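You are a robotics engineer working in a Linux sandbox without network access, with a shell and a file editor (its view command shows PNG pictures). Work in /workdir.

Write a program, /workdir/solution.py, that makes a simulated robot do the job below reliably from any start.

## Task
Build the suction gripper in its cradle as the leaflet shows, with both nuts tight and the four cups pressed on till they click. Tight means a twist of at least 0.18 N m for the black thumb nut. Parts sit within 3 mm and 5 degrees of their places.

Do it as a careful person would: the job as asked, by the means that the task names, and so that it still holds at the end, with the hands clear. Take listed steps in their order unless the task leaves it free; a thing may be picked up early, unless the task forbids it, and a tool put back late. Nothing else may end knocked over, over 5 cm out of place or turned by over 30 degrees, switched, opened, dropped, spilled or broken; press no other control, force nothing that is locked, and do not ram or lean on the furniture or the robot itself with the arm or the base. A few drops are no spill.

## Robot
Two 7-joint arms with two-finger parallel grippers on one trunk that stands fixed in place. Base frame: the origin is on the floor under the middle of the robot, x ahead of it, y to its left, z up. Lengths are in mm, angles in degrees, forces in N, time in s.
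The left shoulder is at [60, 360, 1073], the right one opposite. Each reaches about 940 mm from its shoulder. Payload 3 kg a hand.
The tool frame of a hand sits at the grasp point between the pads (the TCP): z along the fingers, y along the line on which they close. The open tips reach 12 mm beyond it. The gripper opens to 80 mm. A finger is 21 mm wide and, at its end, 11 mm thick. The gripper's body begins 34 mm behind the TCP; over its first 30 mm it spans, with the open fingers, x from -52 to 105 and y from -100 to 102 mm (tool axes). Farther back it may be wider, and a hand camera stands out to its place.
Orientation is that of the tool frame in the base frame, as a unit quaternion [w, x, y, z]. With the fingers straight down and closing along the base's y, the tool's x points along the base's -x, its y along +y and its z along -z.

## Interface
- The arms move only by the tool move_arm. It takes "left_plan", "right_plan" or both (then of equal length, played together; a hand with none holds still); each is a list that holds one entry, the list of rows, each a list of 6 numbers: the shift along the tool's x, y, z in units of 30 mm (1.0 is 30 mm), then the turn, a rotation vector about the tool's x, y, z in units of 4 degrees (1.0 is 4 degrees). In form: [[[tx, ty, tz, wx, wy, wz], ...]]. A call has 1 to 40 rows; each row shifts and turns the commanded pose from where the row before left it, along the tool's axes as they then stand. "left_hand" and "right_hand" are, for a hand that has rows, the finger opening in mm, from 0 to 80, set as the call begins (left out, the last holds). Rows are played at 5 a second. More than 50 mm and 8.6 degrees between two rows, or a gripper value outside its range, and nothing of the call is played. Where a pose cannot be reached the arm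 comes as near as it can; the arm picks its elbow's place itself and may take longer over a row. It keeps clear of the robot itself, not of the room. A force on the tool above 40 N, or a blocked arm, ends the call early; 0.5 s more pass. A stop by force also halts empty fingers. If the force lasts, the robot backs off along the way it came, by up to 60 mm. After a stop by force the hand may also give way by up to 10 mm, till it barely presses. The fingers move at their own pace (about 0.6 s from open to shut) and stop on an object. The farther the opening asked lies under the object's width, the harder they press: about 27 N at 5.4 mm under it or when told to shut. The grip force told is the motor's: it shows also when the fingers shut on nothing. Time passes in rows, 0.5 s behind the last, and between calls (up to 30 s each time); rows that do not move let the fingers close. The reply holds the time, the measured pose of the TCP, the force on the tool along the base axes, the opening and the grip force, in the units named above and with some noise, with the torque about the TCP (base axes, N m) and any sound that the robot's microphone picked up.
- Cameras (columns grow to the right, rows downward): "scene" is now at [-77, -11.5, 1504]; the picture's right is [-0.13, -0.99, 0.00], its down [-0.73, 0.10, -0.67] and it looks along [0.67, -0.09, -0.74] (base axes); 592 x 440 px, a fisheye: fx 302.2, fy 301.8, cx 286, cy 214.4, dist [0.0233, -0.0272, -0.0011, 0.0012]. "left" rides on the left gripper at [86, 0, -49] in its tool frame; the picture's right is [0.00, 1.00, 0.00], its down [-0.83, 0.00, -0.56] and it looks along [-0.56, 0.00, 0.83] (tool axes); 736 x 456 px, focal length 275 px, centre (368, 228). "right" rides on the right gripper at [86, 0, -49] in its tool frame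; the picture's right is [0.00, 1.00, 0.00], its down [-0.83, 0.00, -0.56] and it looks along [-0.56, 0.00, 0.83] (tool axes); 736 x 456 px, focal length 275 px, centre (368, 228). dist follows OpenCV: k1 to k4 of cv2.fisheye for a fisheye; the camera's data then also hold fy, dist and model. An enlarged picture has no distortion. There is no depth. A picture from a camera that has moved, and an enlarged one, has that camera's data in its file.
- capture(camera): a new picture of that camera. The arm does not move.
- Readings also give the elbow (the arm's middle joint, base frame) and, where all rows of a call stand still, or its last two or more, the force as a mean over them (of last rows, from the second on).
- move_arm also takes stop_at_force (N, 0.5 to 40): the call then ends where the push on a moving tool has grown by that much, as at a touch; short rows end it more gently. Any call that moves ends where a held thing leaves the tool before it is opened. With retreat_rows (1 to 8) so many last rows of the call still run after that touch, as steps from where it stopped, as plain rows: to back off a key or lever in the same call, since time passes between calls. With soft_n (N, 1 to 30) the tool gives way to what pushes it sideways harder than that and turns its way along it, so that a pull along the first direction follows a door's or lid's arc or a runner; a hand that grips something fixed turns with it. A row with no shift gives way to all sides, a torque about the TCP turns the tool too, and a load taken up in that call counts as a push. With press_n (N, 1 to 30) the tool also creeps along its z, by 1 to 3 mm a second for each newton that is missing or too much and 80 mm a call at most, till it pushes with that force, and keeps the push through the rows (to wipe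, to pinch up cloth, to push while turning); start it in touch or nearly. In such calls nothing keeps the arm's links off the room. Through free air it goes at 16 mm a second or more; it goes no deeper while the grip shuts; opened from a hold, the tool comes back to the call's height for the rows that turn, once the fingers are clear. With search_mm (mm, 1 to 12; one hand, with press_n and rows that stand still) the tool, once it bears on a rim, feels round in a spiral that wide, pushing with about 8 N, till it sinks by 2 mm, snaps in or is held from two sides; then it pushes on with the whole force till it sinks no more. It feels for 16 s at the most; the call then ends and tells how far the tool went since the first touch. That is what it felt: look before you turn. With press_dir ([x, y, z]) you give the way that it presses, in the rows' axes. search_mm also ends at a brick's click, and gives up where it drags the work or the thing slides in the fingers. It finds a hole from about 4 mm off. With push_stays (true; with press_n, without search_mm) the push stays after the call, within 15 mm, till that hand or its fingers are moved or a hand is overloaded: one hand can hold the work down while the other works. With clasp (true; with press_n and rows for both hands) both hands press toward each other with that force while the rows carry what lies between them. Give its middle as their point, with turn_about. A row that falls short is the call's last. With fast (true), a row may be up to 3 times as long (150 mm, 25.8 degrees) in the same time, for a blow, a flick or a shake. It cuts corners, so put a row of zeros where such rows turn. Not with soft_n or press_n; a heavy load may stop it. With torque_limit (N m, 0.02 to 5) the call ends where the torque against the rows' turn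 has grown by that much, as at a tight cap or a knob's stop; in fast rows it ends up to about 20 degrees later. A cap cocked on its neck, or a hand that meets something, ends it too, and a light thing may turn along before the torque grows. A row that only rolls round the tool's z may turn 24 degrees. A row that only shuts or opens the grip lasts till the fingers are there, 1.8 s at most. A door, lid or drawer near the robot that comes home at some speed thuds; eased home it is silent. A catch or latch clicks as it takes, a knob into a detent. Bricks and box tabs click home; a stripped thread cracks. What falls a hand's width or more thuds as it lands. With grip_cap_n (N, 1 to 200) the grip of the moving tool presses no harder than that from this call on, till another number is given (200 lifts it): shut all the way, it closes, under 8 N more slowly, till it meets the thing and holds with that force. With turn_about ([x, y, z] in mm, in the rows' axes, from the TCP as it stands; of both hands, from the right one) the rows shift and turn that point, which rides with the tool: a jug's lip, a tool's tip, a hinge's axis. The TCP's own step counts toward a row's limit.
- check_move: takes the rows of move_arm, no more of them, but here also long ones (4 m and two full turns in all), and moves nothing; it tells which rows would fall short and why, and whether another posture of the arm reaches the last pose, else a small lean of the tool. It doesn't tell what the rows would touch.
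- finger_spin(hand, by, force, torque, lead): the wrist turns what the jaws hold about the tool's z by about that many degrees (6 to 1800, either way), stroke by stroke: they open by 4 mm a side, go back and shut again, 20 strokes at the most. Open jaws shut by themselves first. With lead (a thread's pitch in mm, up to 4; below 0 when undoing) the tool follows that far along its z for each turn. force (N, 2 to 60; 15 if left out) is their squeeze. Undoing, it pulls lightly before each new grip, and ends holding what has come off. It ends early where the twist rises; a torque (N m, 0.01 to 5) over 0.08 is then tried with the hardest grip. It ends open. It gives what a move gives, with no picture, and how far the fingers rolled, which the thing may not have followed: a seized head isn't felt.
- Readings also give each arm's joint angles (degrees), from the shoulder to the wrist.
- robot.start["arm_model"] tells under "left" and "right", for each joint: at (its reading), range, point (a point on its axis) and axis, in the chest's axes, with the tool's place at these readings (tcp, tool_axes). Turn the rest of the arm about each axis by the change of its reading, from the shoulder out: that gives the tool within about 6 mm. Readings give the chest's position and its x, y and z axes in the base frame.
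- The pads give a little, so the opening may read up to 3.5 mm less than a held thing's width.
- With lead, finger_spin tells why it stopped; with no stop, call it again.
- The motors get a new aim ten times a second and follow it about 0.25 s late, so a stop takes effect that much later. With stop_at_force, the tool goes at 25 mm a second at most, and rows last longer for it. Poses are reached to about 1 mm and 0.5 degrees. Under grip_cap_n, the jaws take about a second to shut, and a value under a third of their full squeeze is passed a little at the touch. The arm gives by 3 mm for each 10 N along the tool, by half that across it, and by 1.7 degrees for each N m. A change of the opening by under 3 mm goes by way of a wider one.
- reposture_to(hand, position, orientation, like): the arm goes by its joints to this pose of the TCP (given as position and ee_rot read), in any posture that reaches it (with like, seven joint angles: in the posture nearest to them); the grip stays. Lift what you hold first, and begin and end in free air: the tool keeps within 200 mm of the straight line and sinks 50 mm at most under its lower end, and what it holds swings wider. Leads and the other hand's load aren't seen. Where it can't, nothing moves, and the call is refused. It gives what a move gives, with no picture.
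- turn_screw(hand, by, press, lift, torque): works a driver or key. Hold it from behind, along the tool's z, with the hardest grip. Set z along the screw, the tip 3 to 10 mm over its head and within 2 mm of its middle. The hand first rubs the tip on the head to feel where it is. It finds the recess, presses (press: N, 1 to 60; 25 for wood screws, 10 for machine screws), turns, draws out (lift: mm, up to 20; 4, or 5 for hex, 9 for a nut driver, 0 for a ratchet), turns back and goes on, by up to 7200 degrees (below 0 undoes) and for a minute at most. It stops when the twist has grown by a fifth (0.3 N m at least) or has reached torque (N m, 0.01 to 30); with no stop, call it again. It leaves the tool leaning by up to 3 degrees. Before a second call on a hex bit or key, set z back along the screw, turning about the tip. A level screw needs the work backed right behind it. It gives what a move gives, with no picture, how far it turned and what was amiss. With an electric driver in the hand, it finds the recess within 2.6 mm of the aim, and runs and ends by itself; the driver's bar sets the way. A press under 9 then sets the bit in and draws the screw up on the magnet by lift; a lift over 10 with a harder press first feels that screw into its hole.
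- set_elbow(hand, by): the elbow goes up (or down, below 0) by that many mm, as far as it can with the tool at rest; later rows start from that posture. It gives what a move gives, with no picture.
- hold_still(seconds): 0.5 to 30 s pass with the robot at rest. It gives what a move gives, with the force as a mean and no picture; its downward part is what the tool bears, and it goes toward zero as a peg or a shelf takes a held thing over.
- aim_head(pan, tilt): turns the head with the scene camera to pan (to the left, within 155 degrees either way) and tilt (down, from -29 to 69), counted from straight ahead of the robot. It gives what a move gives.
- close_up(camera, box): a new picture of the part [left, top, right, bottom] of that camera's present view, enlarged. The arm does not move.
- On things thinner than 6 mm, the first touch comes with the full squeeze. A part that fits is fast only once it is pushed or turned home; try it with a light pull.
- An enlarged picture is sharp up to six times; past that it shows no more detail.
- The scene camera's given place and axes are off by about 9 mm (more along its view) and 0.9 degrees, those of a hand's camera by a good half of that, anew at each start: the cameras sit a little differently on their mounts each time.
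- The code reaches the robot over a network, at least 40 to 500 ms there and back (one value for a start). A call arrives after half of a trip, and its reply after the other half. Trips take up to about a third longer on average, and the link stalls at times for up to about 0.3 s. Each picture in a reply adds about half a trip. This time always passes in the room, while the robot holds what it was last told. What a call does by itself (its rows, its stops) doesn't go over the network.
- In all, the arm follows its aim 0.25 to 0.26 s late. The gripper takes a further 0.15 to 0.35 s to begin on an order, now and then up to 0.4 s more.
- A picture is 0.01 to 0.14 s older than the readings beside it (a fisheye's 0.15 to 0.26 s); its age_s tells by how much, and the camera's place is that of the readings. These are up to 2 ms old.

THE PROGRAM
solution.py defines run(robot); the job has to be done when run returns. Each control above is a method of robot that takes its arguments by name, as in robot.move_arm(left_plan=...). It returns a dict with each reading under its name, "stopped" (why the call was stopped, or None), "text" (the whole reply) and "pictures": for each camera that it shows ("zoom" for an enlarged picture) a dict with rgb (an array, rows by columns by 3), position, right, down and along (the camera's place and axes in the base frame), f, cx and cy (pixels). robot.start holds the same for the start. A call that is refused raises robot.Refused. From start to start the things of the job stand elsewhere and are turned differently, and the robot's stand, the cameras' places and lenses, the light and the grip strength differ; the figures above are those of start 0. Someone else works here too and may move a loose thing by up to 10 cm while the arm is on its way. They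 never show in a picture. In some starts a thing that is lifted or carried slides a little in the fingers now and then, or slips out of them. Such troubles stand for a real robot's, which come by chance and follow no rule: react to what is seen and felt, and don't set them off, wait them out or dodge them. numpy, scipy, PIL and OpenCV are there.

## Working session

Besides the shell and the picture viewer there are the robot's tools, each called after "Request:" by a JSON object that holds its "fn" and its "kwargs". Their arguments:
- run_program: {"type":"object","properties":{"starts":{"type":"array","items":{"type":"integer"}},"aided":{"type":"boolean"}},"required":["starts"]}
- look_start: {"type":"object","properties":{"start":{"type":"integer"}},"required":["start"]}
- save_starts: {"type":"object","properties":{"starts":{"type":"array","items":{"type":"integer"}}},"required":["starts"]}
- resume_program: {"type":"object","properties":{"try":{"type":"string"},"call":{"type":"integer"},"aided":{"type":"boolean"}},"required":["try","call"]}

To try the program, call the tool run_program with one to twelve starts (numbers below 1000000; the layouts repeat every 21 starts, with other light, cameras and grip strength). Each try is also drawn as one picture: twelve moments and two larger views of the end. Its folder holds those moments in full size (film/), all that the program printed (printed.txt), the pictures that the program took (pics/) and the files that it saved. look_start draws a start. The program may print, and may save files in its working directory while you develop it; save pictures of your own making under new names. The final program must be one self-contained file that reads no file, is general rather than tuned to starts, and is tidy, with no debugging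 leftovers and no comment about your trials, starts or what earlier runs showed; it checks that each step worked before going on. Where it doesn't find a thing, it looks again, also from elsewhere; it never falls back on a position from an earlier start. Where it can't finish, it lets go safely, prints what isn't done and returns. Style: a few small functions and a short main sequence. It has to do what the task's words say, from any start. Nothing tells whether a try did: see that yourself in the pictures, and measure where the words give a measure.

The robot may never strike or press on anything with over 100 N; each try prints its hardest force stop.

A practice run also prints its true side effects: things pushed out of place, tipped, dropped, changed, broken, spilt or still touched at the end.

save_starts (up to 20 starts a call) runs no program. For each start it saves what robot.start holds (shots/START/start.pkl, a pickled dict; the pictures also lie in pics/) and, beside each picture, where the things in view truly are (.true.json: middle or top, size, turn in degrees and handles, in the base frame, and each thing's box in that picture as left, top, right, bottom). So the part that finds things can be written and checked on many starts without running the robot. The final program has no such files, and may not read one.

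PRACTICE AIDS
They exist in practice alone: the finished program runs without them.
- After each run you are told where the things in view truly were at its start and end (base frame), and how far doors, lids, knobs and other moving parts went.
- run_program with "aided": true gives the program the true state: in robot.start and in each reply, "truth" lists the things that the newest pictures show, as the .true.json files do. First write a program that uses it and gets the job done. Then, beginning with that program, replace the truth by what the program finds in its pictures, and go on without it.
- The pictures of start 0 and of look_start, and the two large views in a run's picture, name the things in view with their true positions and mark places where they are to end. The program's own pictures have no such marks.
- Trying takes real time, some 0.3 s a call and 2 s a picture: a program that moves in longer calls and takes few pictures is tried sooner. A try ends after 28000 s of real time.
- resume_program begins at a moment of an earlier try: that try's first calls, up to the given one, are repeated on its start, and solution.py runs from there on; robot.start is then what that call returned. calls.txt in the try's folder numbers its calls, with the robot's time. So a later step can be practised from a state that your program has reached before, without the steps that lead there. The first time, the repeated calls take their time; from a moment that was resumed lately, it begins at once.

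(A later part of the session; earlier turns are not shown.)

```bash
cd /workdir; wc -l dev/src/*.py; ls; ls dev
```

```text
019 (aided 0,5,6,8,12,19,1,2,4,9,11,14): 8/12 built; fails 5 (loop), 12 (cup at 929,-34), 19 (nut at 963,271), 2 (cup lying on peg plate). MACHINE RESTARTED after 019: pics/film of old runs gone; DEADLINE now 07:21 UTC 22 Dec
  116 dev/src/10_base.py
  164 dev/src/15_parts.py
   34 dev/src/20_view.py
  215 dev/src/25_see.py
   74 dev/src/28_bench.py
  180 dev/src/30_hand.py
  153 dev/src/40_plan.py
  114 dev/src/50_look.py
  264 dev/src/60_steps.py
 1314 total
__pycache__
dev
pics
runs
shots
solution.py
start0
M10.npy
build.sh
cal5.pkl
debug.py
exp
exp.py
gather.py
lg.sh
lib0.py
m0.npy
mont.py
mosaic.py
offline.py
pic.py
plantest.py
replay.py
src
src_017
src_018
src_v0
sub.py
surveytest.py
```

```bash
cd /workdir; cat dev/src/10_base.py dev/src/15_parts.py dev/src/20_view.py
```

```text
"""Build the suction gripper in its cradle: bars, thumb nuts, sleeves, cups.

The hand cameras are calibrated on the cradle's screws. Parts are found by colour and
measured by fitting their outlines. Each one is taken with a grip that keeps the hand
clear of everything else, measured again in the fingers and felt onto its pin. A part
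that lies over, or that no hand can bring to its place in one go, is first stood on bare wood.
"""
from collections import namedtuple
from itertools import islice, product

import cv2
import numpy as np
from scipy.linalg import block_diag
from scipy.ndimage import distance_transform_edt, maximum_filter
from scipy.optimize import least_squares
from scipy.spatial.transform import Rotation

TABLE = 740.0                       # height of the bench top
UP = np.array([0.0, 0.0, 1.0])
DOWN = np.diag([-1.0, 1.0, -1.0])   # fingers straight down, camera toward the robot


class Failed(Exception):
    """A step did not work, and may be tried again."""


class GaveUp(Exception):
    """The job can't be finished."""


# ---------------------------------------------------------------- geometry

def rotation(vector):
    return Rotation.from_rotvec(vector, degrees=True).as_matrix()


def turn(axis, degrees):
    return rotation(np.multiply.outer(degrees, np.eye(3)["xyz".index(axis)]))


def unit(v):
    return v / np.maximum(np.linalg.norm(v, axis=-1, keepdims=True), 1e-9)


def swing(a, b):
    """The rotation vector of the shortest turn from the direction a to b."""
    axis = np.cross(a, b)
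    return unit(axis) * np.degrees(np.arctan2(np.linalg.norm(axis), a @ b))


def bearing(v):
    return np.degrees(np.arctan2(v[..., 1], v[..., 0]))


def tilt(direction):
    return np.degrees(np.arccos(np.clip(direction[..., 2], -1, 1)))


def ramp(value, low, high):
    return np.clip((value - low) / (high - low), 0, 1)


def grid(*axes):
    return np.stack(np.meshgrid(*axes, indexing="ij"), -1).astype(float)


def slab(*ranges, spacing=7):
    """Points that fill a box."""
    return grid(*(np.linspace(a, b, int(np.ceil((b - a) / spacing)) + 1) for a, b in ranges)).reshape(-1, 3)


def column(x, y, radius, low, high):
    """The corners of an upright post."""
    a = np.linspace(0, 2 * np.pi, 12, endpoint=False)
    return np.vstack([np.c_[x + radius * np.cos(a), y + radius * np.sin(a), z + 0 * a] for z in (low, high)])


def line(a, b, spacing):
    """Points along a line, and the stretch that each stands for."""
    count = int(np.linalg.norm(b - a) / spacing) + 1
    return a + np.outer((np.arange(count) + 0.5) / count, b - a), np.tile((b - a) / count, (count, 1))


class Pose(namedtuple("Pose", "p R")):
    """A place and axes, or a row of them; a @ b chains two poses."""

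    def __matmul__(self, other):
        return Pose(self.p + (self.R @ other.p[..., None])[..., 0], self.R @ other.R)

    def inverse(self):
        return Pose(-self.R.T @ self.p, self.R.T)

    def apply(self, points):
        return np.asarray(points, float) @ self.R.T + self.p

    def spread(self, points):
        """The points, as they lie at each of a row of poses."""
        return points @ self.R.swapaxes(1, 2) + self.p[:, None]

    def pick(self, index):
        return Pose(self.p[index], self.R[index])

    def raised(self, by):
        return Pose(self.p + np.multiply.outer(by, UP), self.R)

    def way_to(self, other):
        """The shift and the rotation vector that lead to another pose, in base axes."""
        turned = Rotation.from_matrix(other.R @ self.R.swapaxes(-1, -2)).as_rotvec(degrees=True)
        return np.concatenate([other.p - self.p, turned], -1)

    def moved(self, way):
        return Pose(self.p + way[:3], rotation(way[3:]) @ self.R)


def pose(x, y, z, yaw=0.0):
    return Pose(np.array([x, y, z], float), turn("z", yaw))


# ---------------------------------------------------------------- the parts

class Lathe:
    """A solid of revolution about z, from its outer and inner (radius, height) profiles."""

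    def __init__(self, outer, inner, holes=(), x=0.0):
        self.outer, self.inner, self.centre = np.array(outer, float), np.array(inner, float), np.array([x, 0, 0])
        self.rings = [*outer, *holes]

    def contains(self, points):
        r, z = np.hypot(points[..., 0] - self.centre[0], points[..., 1]), points[..., 2]
        outer = np.interp(z, self.outer[:, 1], self.outer[:, 0], left=0, right=0)
        return (r < outer - 0.25) & (r > np.interp(z, self.inner[:, 1], self.inner[:, 0]) + 0.1)

    def edges(self, eye):
        """Points on the rings and on the outline of the walls, with the stretch that each stands for."""
        eye = eye - self.centre
        for r, z in self.rings:
            a = np.linspace(0, 2 * np.pi, int(16 + 2 * r), endpoint=False)
            yield (np.c_[r * np.cos(a), r * np.sin(a), z + 0 * a] + self.centre,
                   np.c_[-np.sin(a), np.cos(a), 0 * a] * max(r * a[1], 1.5))
        for (r0, z0), (r1, z1) in zip(self.outer, self.outer[1:]):
            c = (r0 + (r1 - r0) / (z1 - z0) * (eye[2] - z0)) / (np.hypot(eye[0], eye[1]) + 1e-9)
            for a in np.arctan2(eye[1], eye[0]) + np.arccos(c) * np.array([-1, 1]) if abs(c) < 1 else ():
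                ends = np.array([[r * np.cos(a), r * np.sin(a), z] for r, z in ((r0, z0), (r1, z1))])
                yield line(*(ends + self.centre), 1.5)


class Block:
    """A box that stands on the origin."""

    def __init__(self, *size):
        self.half = np.array(size) / 2

    def contains(self, points):
        return (np.abs(points - self.half * UP) < self.half - 0.2).all(-1)

    def edges(self, eye):
        corners = (grid(*[(-1, 1)] * 3).reshape(-1, 3) + UP) * self.half
        for i, k in product(range(8), (1, 2, 4)):
            if not i & k:
                yield line(corners[i], corners[i + k], 4)


class Shape:
    """A thing made of solids, with its origin in the middle of its underside."""

    def __init__(self, pieces):
        self.pieces = pieces
        self.hulls = [np.vstack([points for points, _ in piece.edges(1e4 * UP)]) for piece in pieces]
        self.points = np.vstack(self.hulls)
        self.height = self.points[:, 2].max()
        self.middle = self.height / 2 * UP
        self.radius = np.linalg.norm(self.points - self.middle, axis=1).max()

    def crosses(self, points, rays, steps):
        """Whether the ray from each point passes through the thing, in its own axes."""
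        sight = points[:, None] + rays[:, None] * steps[:, None]
        return np.any([piece.contains(sight).any(1) for piece in self.pieces], 0)

    def outline(self, where, view, pieces=None):
        """The edge points that the camera sees, the directions across them and their lengths."""
        eye = where.inverse().apply(view.camera.p)
        points, stretches = map(np.vstack, zip(*(e for piece in self.pieces[:pieces] for e in piece.edges(eye))))
        rays = unit(eye - points)
        across = np.cross(rays, stretches)
        length = np.linalg.norm(across, axis=1)
        seen = ~self.crosses(points, rays, np.geomspace(0.6, 40, 30)) & (length > 0.3)
        return where.apply(points[seen]), unit(across[seen]) @ where.R.T, length[seen]


def stud(height):
    return Lathe([(3, 0), (3, height - 1), (2, height)], [(-1, 0)])


def stem(low, high, x=0.0):
    return Lathe([(4, low), (4, high - 2), (2.6, high)], [(-1, 0)], x=x)


Grip = namedtuple("Grip", "pose width")     # where the pads take a part, and how wide it is there


class Kind(Shape):
    """A kind of part.

    colour: a measure of red, green and blue, relative to the bench's, and the range in which it tells the part
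    rests: the tilts at which it can lie; symmetry: the turn about its axis after which it is the same
    grips: the first is the one by which it goes onto its pin; lean: how far the fingers may lean then
    seats: its places in the cradle; pin: what stands above such a place
    """

    def __init__(self, name, pieces, colour, rests, symmetry, grips, lean, seats, pin):
        super().__init__(pieces)
        self.name, self.colour, self.rests, self.seats, self.pin = name, colour, rests, seats, Shape([pin])
        self.grips, self.width, self.lean = grips, grips[0].width, lean
        self.spins = Pose(np.zeros(3), turn("z", np.arange(0, 360, symmetry)))

    def likeness(self, colours, wood):
        """How much these colours are the part's: 0 and 1 are the ends of the telling range."""
        measure, low, high = self.colour
        return (measure(*np.moveaxis((colours + 3) / wood, -1, 0)) - low) / (high - low)

    def fallen(self, R):
        """How far the part, turned by R, is from standing upright; a sleeve stands on either end."""
        angle = tilt(R[..., 2])
        return np.minimum(angle, 180 - angle) if self is SLEEVE else angle

    def resting(self, R, x, y, floor):
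        """The part turned by R, with its middle over x, y and its lowest point on the floor."""
        place = (np.array([x, y, 0]) - R @ self.middle) * (1, 1, 0)
        return Pose(place, R).raised(floor - (R[..., 2, :] @ self.points.T).min(-1))


class Part:
    """A part of some kind, where it was seen and how well."""
    SURE, MEASURED = 0.5, 1.0

    def __init__(self, kind, where, score=SURE):
        self.kind, self.pose, self.score, self.handy = kind, where, score, False
        self.middle, self.points, self.tilt = where.apply(kind.middle), where.apply(kind.points), kind.fallen(where.R)

    def covers(self, other):
        return np.linalg.norm((self.points - other.middle)[:, :2], axis=1).min() < 0.4 * other.kind.width + 3


# The cradle with the beam, from its middle on the bench.
PLATE = np.array([84.0, 115.0, 8.0])
SCREWS = np.array([(x, y, 8.9) for x in (-74.5, 74.5) for y in (-104.5, 104.5)] + [(0, -13, 44.6), (0, 13, 44.6)])
STUDS = [(0, -78), (0, 78)]
STEMS = [(x, y) for x in (-60, 60) for _, y in STUDS]
FIXTURES = ([slab((-15, 15), (-97, 97), (33, 49)), column(0, 0, 38, 8, 16), column(0, 0, 22, 8, 35)]
            + [column(x, y, 9, 8, 44) for x, y in STEMS] + [column(x, y, 4, 44, 64) for x, y in STUDS]
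            + [slab((-24, 24), (y - 7, y + 7), (8, 42)) for y in (-47, 47)])
# The plates on which a part may stand: the cradle's, and the two with pegs that are screwed on beside it.
PLATES = [grid((x - a, x + a), (y - b, y + b), [PLATE[2]]).reshape(-1, 3)
          for x, y, a, b in ((0, 0, *PLATE[:2]), (80, 260, 50, 50), (70, -280, 60, 60))]
PEGS = [column(x + i * a, y + j * a, 3.5, 8, 17)
        for x, y, a in ((80, 260, 30), (70, -280, 38)) for i, j in product((-1, 1), repeat=2)]

BAR = Kind("cup bar",
           pieces=[Block(150, 22, 12), Lathe([(4, 11.9), (4, 12)], [(5, 0)]), stem(12, 40, -60), stem(12, 40, 60)],
           colour=(lambda r, g, b: np.log(b / r), 0.8, 1.15), rests=(0, 90, 104), symmetry=180,
           grips=[Grip(pose(0, 0, 15), 22), Grip(pose(60, 0, 30, -90), 8), Grip(pose(60, 0, 30, 90), 8)], lean=10,
           seats=[(*xy, 44) for xy in STUDS], pin=stud(19))
NUT = Kind("thumb nut",
           pieces=[Lathe([(7.5, 0), (7.5, 6.7), (13.5, 6.8), (13.1, 17)], [(3.3, 0)], [(3.3, 0), (3.3, 17)])],
           colour=(lambda r, g, b: -np.log(np.maximum(r, b * 0.7)), 0.55, 1.3), rests=(0, 45, 90, 180), symmetry=15,
           grips=[Grip(pose(0, 0, 17), 27), Grip(Pose(2 * UP, DOWN), 27)], lean=0,
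           seats=[(*xy, 56) for xy in STUDS], pin=stud(7))
SLEEVE = Kind("sleeve",
              pieces=[Lathe([(8, 0), (8, 18)], [(4.5, 0)], [(4.5, 0), (4.5, 18)])],
              colour=(lambda r, g, b: 0.45 - np.abs(np.log(b / r) - 0.45) + np.log(np.minimum(r / 0.8, 1)), 0.05, 0.25),
              rests=(0, 90), symmetry=15,
              grips=[Grip(pose(0, 0, 15), 16), Grip(Pose(3 * UP, DOWN), 16)], lean=20,
              seats=[(*xy, 56) for xy in STEMS], pin=stem(0, 28))
CUP = Kind("cup",
           pieces=[Lathe([(9, 0), (9, 12.5), (13.5, 17), (10, 21.2), (19, 30.5), (19, 31.5)],
                         [(4, 0), (4, 10), (2.5, 22), (17, 31.5)], [(4, 0), (2.5, 22)])],
           colour=(lambda r, g, b: np.log(r / g), 0.35, 0.65), rests=(0, 70, 180), symmetry=15,
           grips=[Grip(pose(0, 0, 27), 38), Grip(Pose(9 * UP, DOWN), 27)], lean=20,
           seats=[(*xy, 74) for xy in STEMS], pin=stem(0, 10))
KINDS = (BAR, NUT, SLEEVE, CUP)     # in the leaflet's order

# ---------------------------------------------------------------- pictures

def camera_pose(picture):
    axes = np.array([picture["right"], picture["down"], picture["along"]]).T
    return Pose(np.array(picture["position"]), Rotation.from_matrix(axes).as_matrix())


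class View:
    """A picture, with its camera's pose corrected by the error of the mount."""

    def __init__(self, picture, given, mount):
        self.image = picture["rgb"].astype(np.float32)
        self.f, self.centre = picture["f"], np.array([picture["cx"], picture["cy"]]) - 0.5
        self.given = given
        self.remount(mount)

    def remount(self, mount):
        self.camera = self.given @ Pose(mount[:3], rotation(mount[3:]))

    def pixels(self, points):
        q = self.camera.inverse().apply(points)
        return q[..., :2] / np.maximum(q[..., 2:], 1.0) * self.f + self.centre

    def sample(self, points):
        """The colours at a 2-D array of points in the room; nan where the picture tells nothing."""
        uv = self.pixels(points).astype(np.float32)
        return cv2.remap(self.image, uv[..., 0], uv[..., 1], cv2.INTER_LINEAR, borderValue=(np.nan,) * 3)

    def blank(self, points):
        """Leave out the part of the picture that these points span."""
        hull = cv2.convexHull(np.rint(self.pixels(points)).astype(np.int32))
        cv2.fillConvexPoly(self.image, hull, (np.nan,) * 3)
```

```bash
cd /workdir; cat dev/src/25_see.py dev/src/28_bench.py
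```

```text
def bench_colour(view):
    """The colour of the wood, as the median of the yellowish pixels."""
    r, g, b = view.image.transpose(2, 0, 1)
    return np.median(view.image[(g > 1.15 * b) & (r > 0.9 * g) & (r < 1.35 * g) & (g > 50)], axis=0)


def top_view(view, middle, half, cell, z):
    """The picture laid onto a level plane: the plane's points and their colours."""
    steps = np.arange(-half, half + cell / 2, cell)
    points = grid(middle[0] + steps, middle[1] + steps, [z])[:, :, 0]
    return points, view.sample(points)


def find_cradle(view, wood):
    """The cradle's rough pose, as a dark rectangle of its size amid wood; or None."""
    points, colours = top_view(view, (750, 0), 450, 4, TABLE + PLATE[2])
    dark = np.nan_to_num(ramp((colours / wood)[..., 0], 0.7, 0.45) - 0.5).astype(np.float32)
    spots = grid(*[np.arange(-170, 171, 4)] * 2, [0])[:, :, 0]
    best = (0.5, None)
    for yaw in range(-90, 90, 3):
        local = np.abs(spots @ turn("z", yaw))
        outside = (local - PLATE)[..., :2].max(-1)
        inner, outer = (outside < 0) & (local[..., 0] > 45), (outside > 0) & (outside < 25)
        match = cv2.filter2D(dark, -1, inner / inner.sum() - outer / outer.sum(), borderType=cv2.BORDER_CONSTANT)
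        if match.max() > best[0]:
            best = (match.max(), pose(*points.reshape(-1, 3)[match.argmax()][:2], TABLE, yaw))
    return best[1]


def screw_match(view, near, within):
    """Points around a place, and how much each looks like the dark socket of a screw."""
    points, colours = top_view(view, near, within + 3.2, 0.2, near[2])
    radius = np.linalg.norm(grid(*[np.arange(-16, 17) * 0.2] * 2), axis=-1)
    grey = np.nan_to_num(colours.mean(-1))
    match = cv2.matchTemplate(grey, ramp(radius, 1.4, 2).astype(np.float32), cv2.TM_CCOEFF_NORMED,
                              mask=(radius < 3.3).astype(np.float32))
    contrast = cv2.blur(grey, (25, 25)) - cv2.blur(grey, (9, 9))
    return points[16:-16, 16:-16], np.where(np.abs(match) <= 1, match, 0) * (contrast[16:-16, 16:-16] > 8)


def find_screws(view, cradle, within):
    """The number and pixel of each of the cradle's screws that the view shows."""
    maps = [screw_match(view, screw, within) for screw in cradle.apply(SCREWS)]
    votes = sum(maximum_filter(ramp(match, 0.6, 0.9), 41) for _, match in maps)
    i, j = np.unravel_index(cv2.blur(votes, (21, 21)).argmax(), votes.shape)
    window = np.s_[max(i - 30, 0):i + 31, max(j - 30, 0):j + 31]
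    for number, (points, match) in enumerate(maps):
        if match[window].max() > 0.8:
            weight = np.maximum(match[window] - match[window].max() + 0.05, 0)
            yield number, view.pixels(np.tensordot(weight, points[window], 2) / weight.sum())


def calibrate(views, rough):
    """The error of the camera's mount and the cradle's pose, from the screws in several views; None if too few show."""
    def unpack(x):
        for view in views:
            view.remount(x[:6])
        return rough @ pose(*x[6:])

    def errors(x):
        screws = unpack(x).apply(SCREWS)
        return np.concatenate([view.pixels(screws[i]) - pixel for view, i, pixel in seen] + [x / 30])

    x = np.zeros(10)
    for within in (45, 4):
        cradle = unpack(x)
        seen = [(view, *screw) for view in views for screw in find_screws(view, cradle, within)]
        for scale in (10, 2, 0.5):
            x = least_squares(errors, x, loss="cauchy", f_scale=scale).x
    if (np.abs(errors(x)[:-10]).reshape(-1, 2).max(1) < 1.2).sum() < 3 * len(views):
        return np.zeros(6), None
    return x[:6], unpack(x)


def edge_offsets(view, points, across, reach):
    """How far the nearest clear edge lies from each point, and how clear it is (0 to 1)."""
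    pixel = np.linalg.norm(points[0] - view.camera.p) / view.f
    step = max(reach / 12, pixel / 2)
    width = int(np.ceil(max(0.2, pixel) / step))
    count = int(np.ceil(reach / step)) + 1
    offsets = np.arange(-count - width, count + width + 1) * step
    along = np.cross(across, unit(points - view.camera.p))
    lines = points[:, None] + across[:, None] * offsets[:, None]
    shade = np.log(np.mean([view.sample(lines + along[:, None] * s) for s in (-0.35, 0, 0.35)], 0) + 20)
    contrast = np.nan_to_num(np.linalg.norm(shade[:, 2 * width:] - shade[:, :-2 * width], axis=-1))
    before, peak, after = contrast[:, :-2], contrast[:, 1:-1], contrast[:, 2:]
    offsets = offsets[width + 1:-width - 1] + step * np.clip((after - before) / (4 * peak - 2 * (before + after) + 1e-6), -0.5, 0.5)
    clear = np.tanh(peak / 0.2) * (peak >= before) * (peak > after)
    pick = np.arange(len(points)), (clear * np.exp(-(offsets / reach) ** 2)).argmax(1)
    return offsets[pick], clear[pick]


def fit(kind, where, views, play, reaches=(3, 2, 1.2, 0.8, 0.6, 0.6)):
    """Move the part's outline onto the edges in the views; returns how well it fits, and the pose.

    play is how far the part may be from where it is thought: a 6 x 6 matrix whose
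    columns are its shifts (mm) and turns about its middle (degrees), in base axes.
    """
    stiffness, moved = np.linalg.inv(play), np.zeros(6)
    for reach in reaches:
        middle, lines = where.apply(kind.middle), []
        for view in views:
            points, across, length = kind.outline(where, view)
            lines.append(np.c_[across, np.radians(np.cross(points - middle, across)), length,
                               np.c_[edge_offsets(view, points, across, reach)]])
        lines = np.vstack(lines)
        slope, (length, offset, clear), step = lines[:, :6], lines[:, 6:].T, np.zeros(6)
        for _ in range(4):
            weight = clear * np.sqrt(length / 2) / (1 + ((offset - slope @ step) / (0.3 * reach)) ** 2) / reach
            step = np.linalg.lstsq(np.vstack([slope * weight[:, None], stiffness]),
                                   np.r_[offset * weight, -stiffness @ moved], rcond=None)[0]
        moved += step
        R = rotation(step[3:]) @ where.R
        where = Pose(middle + step[:3] - R @ kind.middle, R)
    return np.average(clear * np.exp(-((offset - slope @ step) / 0.5) ** 2), weights=length), where


def best_fit(kind, guesses, views, play):
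    """The best fit from any of the guesses, where those that lie far from the first count a little less."""
    def merit(found):
        return found[0] - 0.015 * np.linalg.norm(np.linalg.solve(play, guesses[0].way_to(found[1])))

    rough = sorted((fit(kind, guess, views, play, (1.2,)) for guess in guesses), key=merit)
    return max((fit(kind, where, views, play, (1.2, 0.8, 0.6, 0.6)) for _, where in rough[-4:]), key=merit)


def search(kind, guesses, view, within):
    """Slide each guess across the picture; the three whose outlines meet the most edges."""
    middle = guesses[0].apply(kind.middle)
    ray = unit(middle - view.camera.p)
    axes = (rotation(swing(view.camera.R[:, 2], ray)) @ view.camera.R)[:, :2]
    cell, half = 0.5, int(2 * (kind.radius + within + 12))
    patch = view.sample(middle + grid(*[np.arange(-half, half + 1) * cell] * 2) @ axes.T)
    shade = cv2.GaussianBlur(np.log(patch + 20), (7, 7), 1.2)
    slopes = np.nan_to_num(np.stack(np.gradient(shade, axis=(0, 1)), -1))
    slope = np.take_along_axis(slopes, (slopes ** 2).sum(-1).argmax(-1)[..., None, None], 2)[:, :, 0]
    slope = slope[..., 0] + 1j * slope[..., 1]
    field = np.exp(2j * np.angle(slope)) * np.tanh(np.abs(slope) / 0.04)
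    shifts = grid(*[np.arange(-2 * within, 2 * within + 1, 2)] * 2).reshape(-1, 2).astype(int)
    ranked = []
    for guess in guesses:
        points, across, length = kind.outline(guess, view)
        rays = points - view.camera.p
        spots = (rays * ((middle - view.camera.p) @ ray / (rays @ ray))[:, None]) @ axes / cell + half
        spots = np.clip(np.rint(spots).astype(int) + shifts[:, None], 0, 2 * half)
        match = (field[spots[..., 0], spots[..., 1]] * np.exp(-2j * np.angle(across @ axes @ [1, 1j]))).real @ length / length.sum()
        shift = axes @ shifts[match.argmax()] * cell
        ranked.append((match.max(), Pose(guess.p + shift - ray * shift[2] / ray[2], guess.R)))
    return [guess for _, guess in sorted(ranked, key=lambda r: -r[0])[:3]]


def stands_out(kind, where, view, wood):
    """The share of the silhouette along which the inside has more of the part's colour than the outside."""
    points, across, length = kind.outline(where, view, pieces=1)
    sides = points + across * np.array([1.3, -1.3])[:, None, None]
    rays = unit(view.camera.p - points) @ where.R
    inside = np.array([kind.crosses(where.inverse().apply(side), rays, np.arange(-30, 30.0)) for side in sides])
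    like = kind.likeness(view.sample(sides), wood)
    sign = inside[0] * 1 - inside[1]
    better = ramp(np.nan_to_num((like[0] - like[1]) * sign), 0, 0.2) * (np.where(inside[0], *like) > -0.5)
    return np.average(better, weights=length * np.abs(sign) + 1e-6)


def candidates(kind, view, wood, middle, half):
    """Places where the picture has a patch of the kind's colour, each with the headings worth trying."""
    level = TABLE + min(kind.hulls[0][:, 2].mean() + 2, 16)
    points, colours = top_view(view, middle, half + kind.radius + 20, 2, level)
    like = np.nan_to_num(ramp(kind.likeness(colours, wood), 0, 1)).astype(np.float32)
    if kind is BAR:
        count, labels = cv2.connectedComponents(cv2.dilate((like > 0.5).astype(np.uint8), np.ones((5, 5))))
        for label in range(1, count):
            blob = points[(labels == label) & (like > 0.5)]
            if len(blob) > 300:
                (x, y), (a, b), angle = cv2.minAreaRect(blob[:, :2].astype(np.float32))
                yield (x, y), [angle + 90 * (a < b) + flip for flip in (0, 180)]
        return
    size = kind.width / 7
    blobs = cv2.GaussianBlur(like, None, size) - cv2.GaussianBlur(like, None, 2 * size)
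    peaks = (blobs == maximum_filter(blobs, int(3 * size))) & (blobs > 0.06)
    peaks &= (np.abs(points - middle)[..., :2] <= half + 10).all(-1)
    for point in points[peaks][np.argsort(-blobs[peaks])[:10]]:
        yield point[:2], range(0, 360, 20)


RESTING = np.diag([10, 10, 4, 3, 3, 10.0])


def identify(kind, view, wood, x, y, headings):
    """The upright part that best explains the picture at a place and, unless that fits well, the best fallen one."""
    for rests in (kind.rests[:1], kind.rests[1:]):
        guesses = [kind.resting(turn("z", heading) @ turn("x", rest), x, y, TABLE + 2)
                   for rest in rests for heading in (headings if rest % 180 else headings[:1])]
        score, where = max((fit(kind, guess, [view], RESTING) for guess in search(kind, guesses, view, 12)),
                           key=lambda found: found[0])
        if kind is not BAR:
            score *= stands_out(kind, where, view, wood)
        yield Part(kind, where, score * (0.85 if rests[0] else 1))
        if score > 0.6:
            return


def find_parts(kind, view, wood, middle, half):
    """The loose parts of that kind that the view shows around a point."""
    return [part for place, headings in candidates(kind, view, wood, middle, half)
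            for part in identify(kind, view, wood, *place, headings) if part.score > 0.25]


def distinct(parts):
    """The best of those findings that claim the same place; a bar or a cup is not mistaken for another kind."""
    kept = []
    for part in sorted(parts, key=lambda part: -part.score - (part.kind in (BAR, CUP))):
        if not any(part.covers(other) or other.covers(part) for other in kept):
            kept.append(part)
    return kept


# ---------------------------------------------------------------- the bench

class Bench:
    """What is known of the bench: the cradle, the bare wood, the parts, and where a hand has met something."""
    CELL = 2
    SPOTS = grid(np.arange(300, 1200, CELL), np.arange(-800, 800, CELL), [TABLE])[:, :, 0]

    def __init__(self):
        self.cradle, self.loose, self.mounted, self.bumps = None, [], [], []
        self.bare = np.zeros(self.SPOTS.shape[:2], bool)

    def cells(self, points):
        index = np.rint((points - self.SPOTS[0, 0])[..., :2] / self.CELL).astype(int)
        return tuple(np.moveaxis(np.clip(index, 0, np.subtract(self.bare.shape, 1)), -1, 0))

    def note_wood(self, view):
        colours = cv2.blur(np.nan_to_num(view.sample(self.SPOTS)), (2, 2))
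        r, g, b = np.moveaxis(colours / bench_colour(view) + 0.01, -1, 0)
        self.bare |= (np.abs(np.log(b / r)) < 0.15) & (np.abs(np.log(r / g)) < 0.07) & (r > 0.5)

    def forget(self, part):
        self.loose = [other for other in self.loose if other is not part]

    def missing(self, kind):
        """Whether a part of that kind is neither mounted nor known to lie somewhere."""
        return sum(part.kind is kind and part.score >= Part.SURE for part in self.loose + self.mounted) < len(kind.seats)

    def hulls(self, parts):
        return ([self.cradle.apply(hull) for hull in FIXTURES]
                + [part.pose.apply(hull) for part in parts for hull in part.kind.hulls])

    def hide(self, view):
        """Leave what has been built out of a picture."""
        for hull in self.hulls(self.mounted):
            view.blank(hull)

    def within(self, point):
        """Whether a point is in the part of the bench where things are laid out."""
        x, y, _ = self.cradle.inverse().apply(point)
        return -195 < x < 255 and abs(y) < 640

    def ground(self, *but, ahead=None):
        """The height of all that stands on the bench; behind the parts, what isn't wood counts as a steep slope.

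        but: parts to leave out; ahead: a kind whose turn has come, so that the build has grown
        """
        heights = np.zeros(self.bare.shape, np.float32)
        if self.cradle is not None:
            behind = self.cradle.inverse().apply(self.SPOTS)[..., 0] > 245
            heights += np.minimum(2 * self.CELL * distance_transform_edt(behind & ~self.bare), 280)
            coming = [Part(kind, self.cradle @ pose(*seat) @ pose(x, y, 2))
                      for kind in {NUT: KINDS[:1], SLEEVE: KINDS[:2], CUP: KINDS}.get(ahead, ())
                      for seat in kind.seats for x, y in product((-3, 3), repeat=2)]
            hulls = self.hulls(part for part in self.loose + self.mounted + coming if part not in but)
            for hull in sorted([*map(self.cradle.apply, PLATES + PEGS), *hulls], key=lambda hull: hull[:, 2].max()):
                corners = cv2.convexHull(np.column_stack(self.cells(hull)[::-1]).astype(np.int32))
                cv2.fillConvexPoly(heights, corners, float(hull[:, 2].max() - TABLE))
        return Ground(self, heights + TABLE)


class Ground:
    """Heights on the bench, with all things widened by a small and by a generous margin."""

    def __init__(self, bench, heights):
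        self.bench = bench
        self.maps = [cv2.dilate(heights, cv2.getStructuringElement(cv2.MORPH_ELLIPSE, (n, n))) for n in (3, 11)]
        self.room = bench.CELL * distance_transform_edt(bench.bare & (heights <= TABLE))

    def clearance(self, points):
        """How far each set of points stays above everything, for both margins."""
        cells = self.bench.cells(points)
        return [(points[..., 2] - heights[cells]).min(-1) for heights in self.maps]
```

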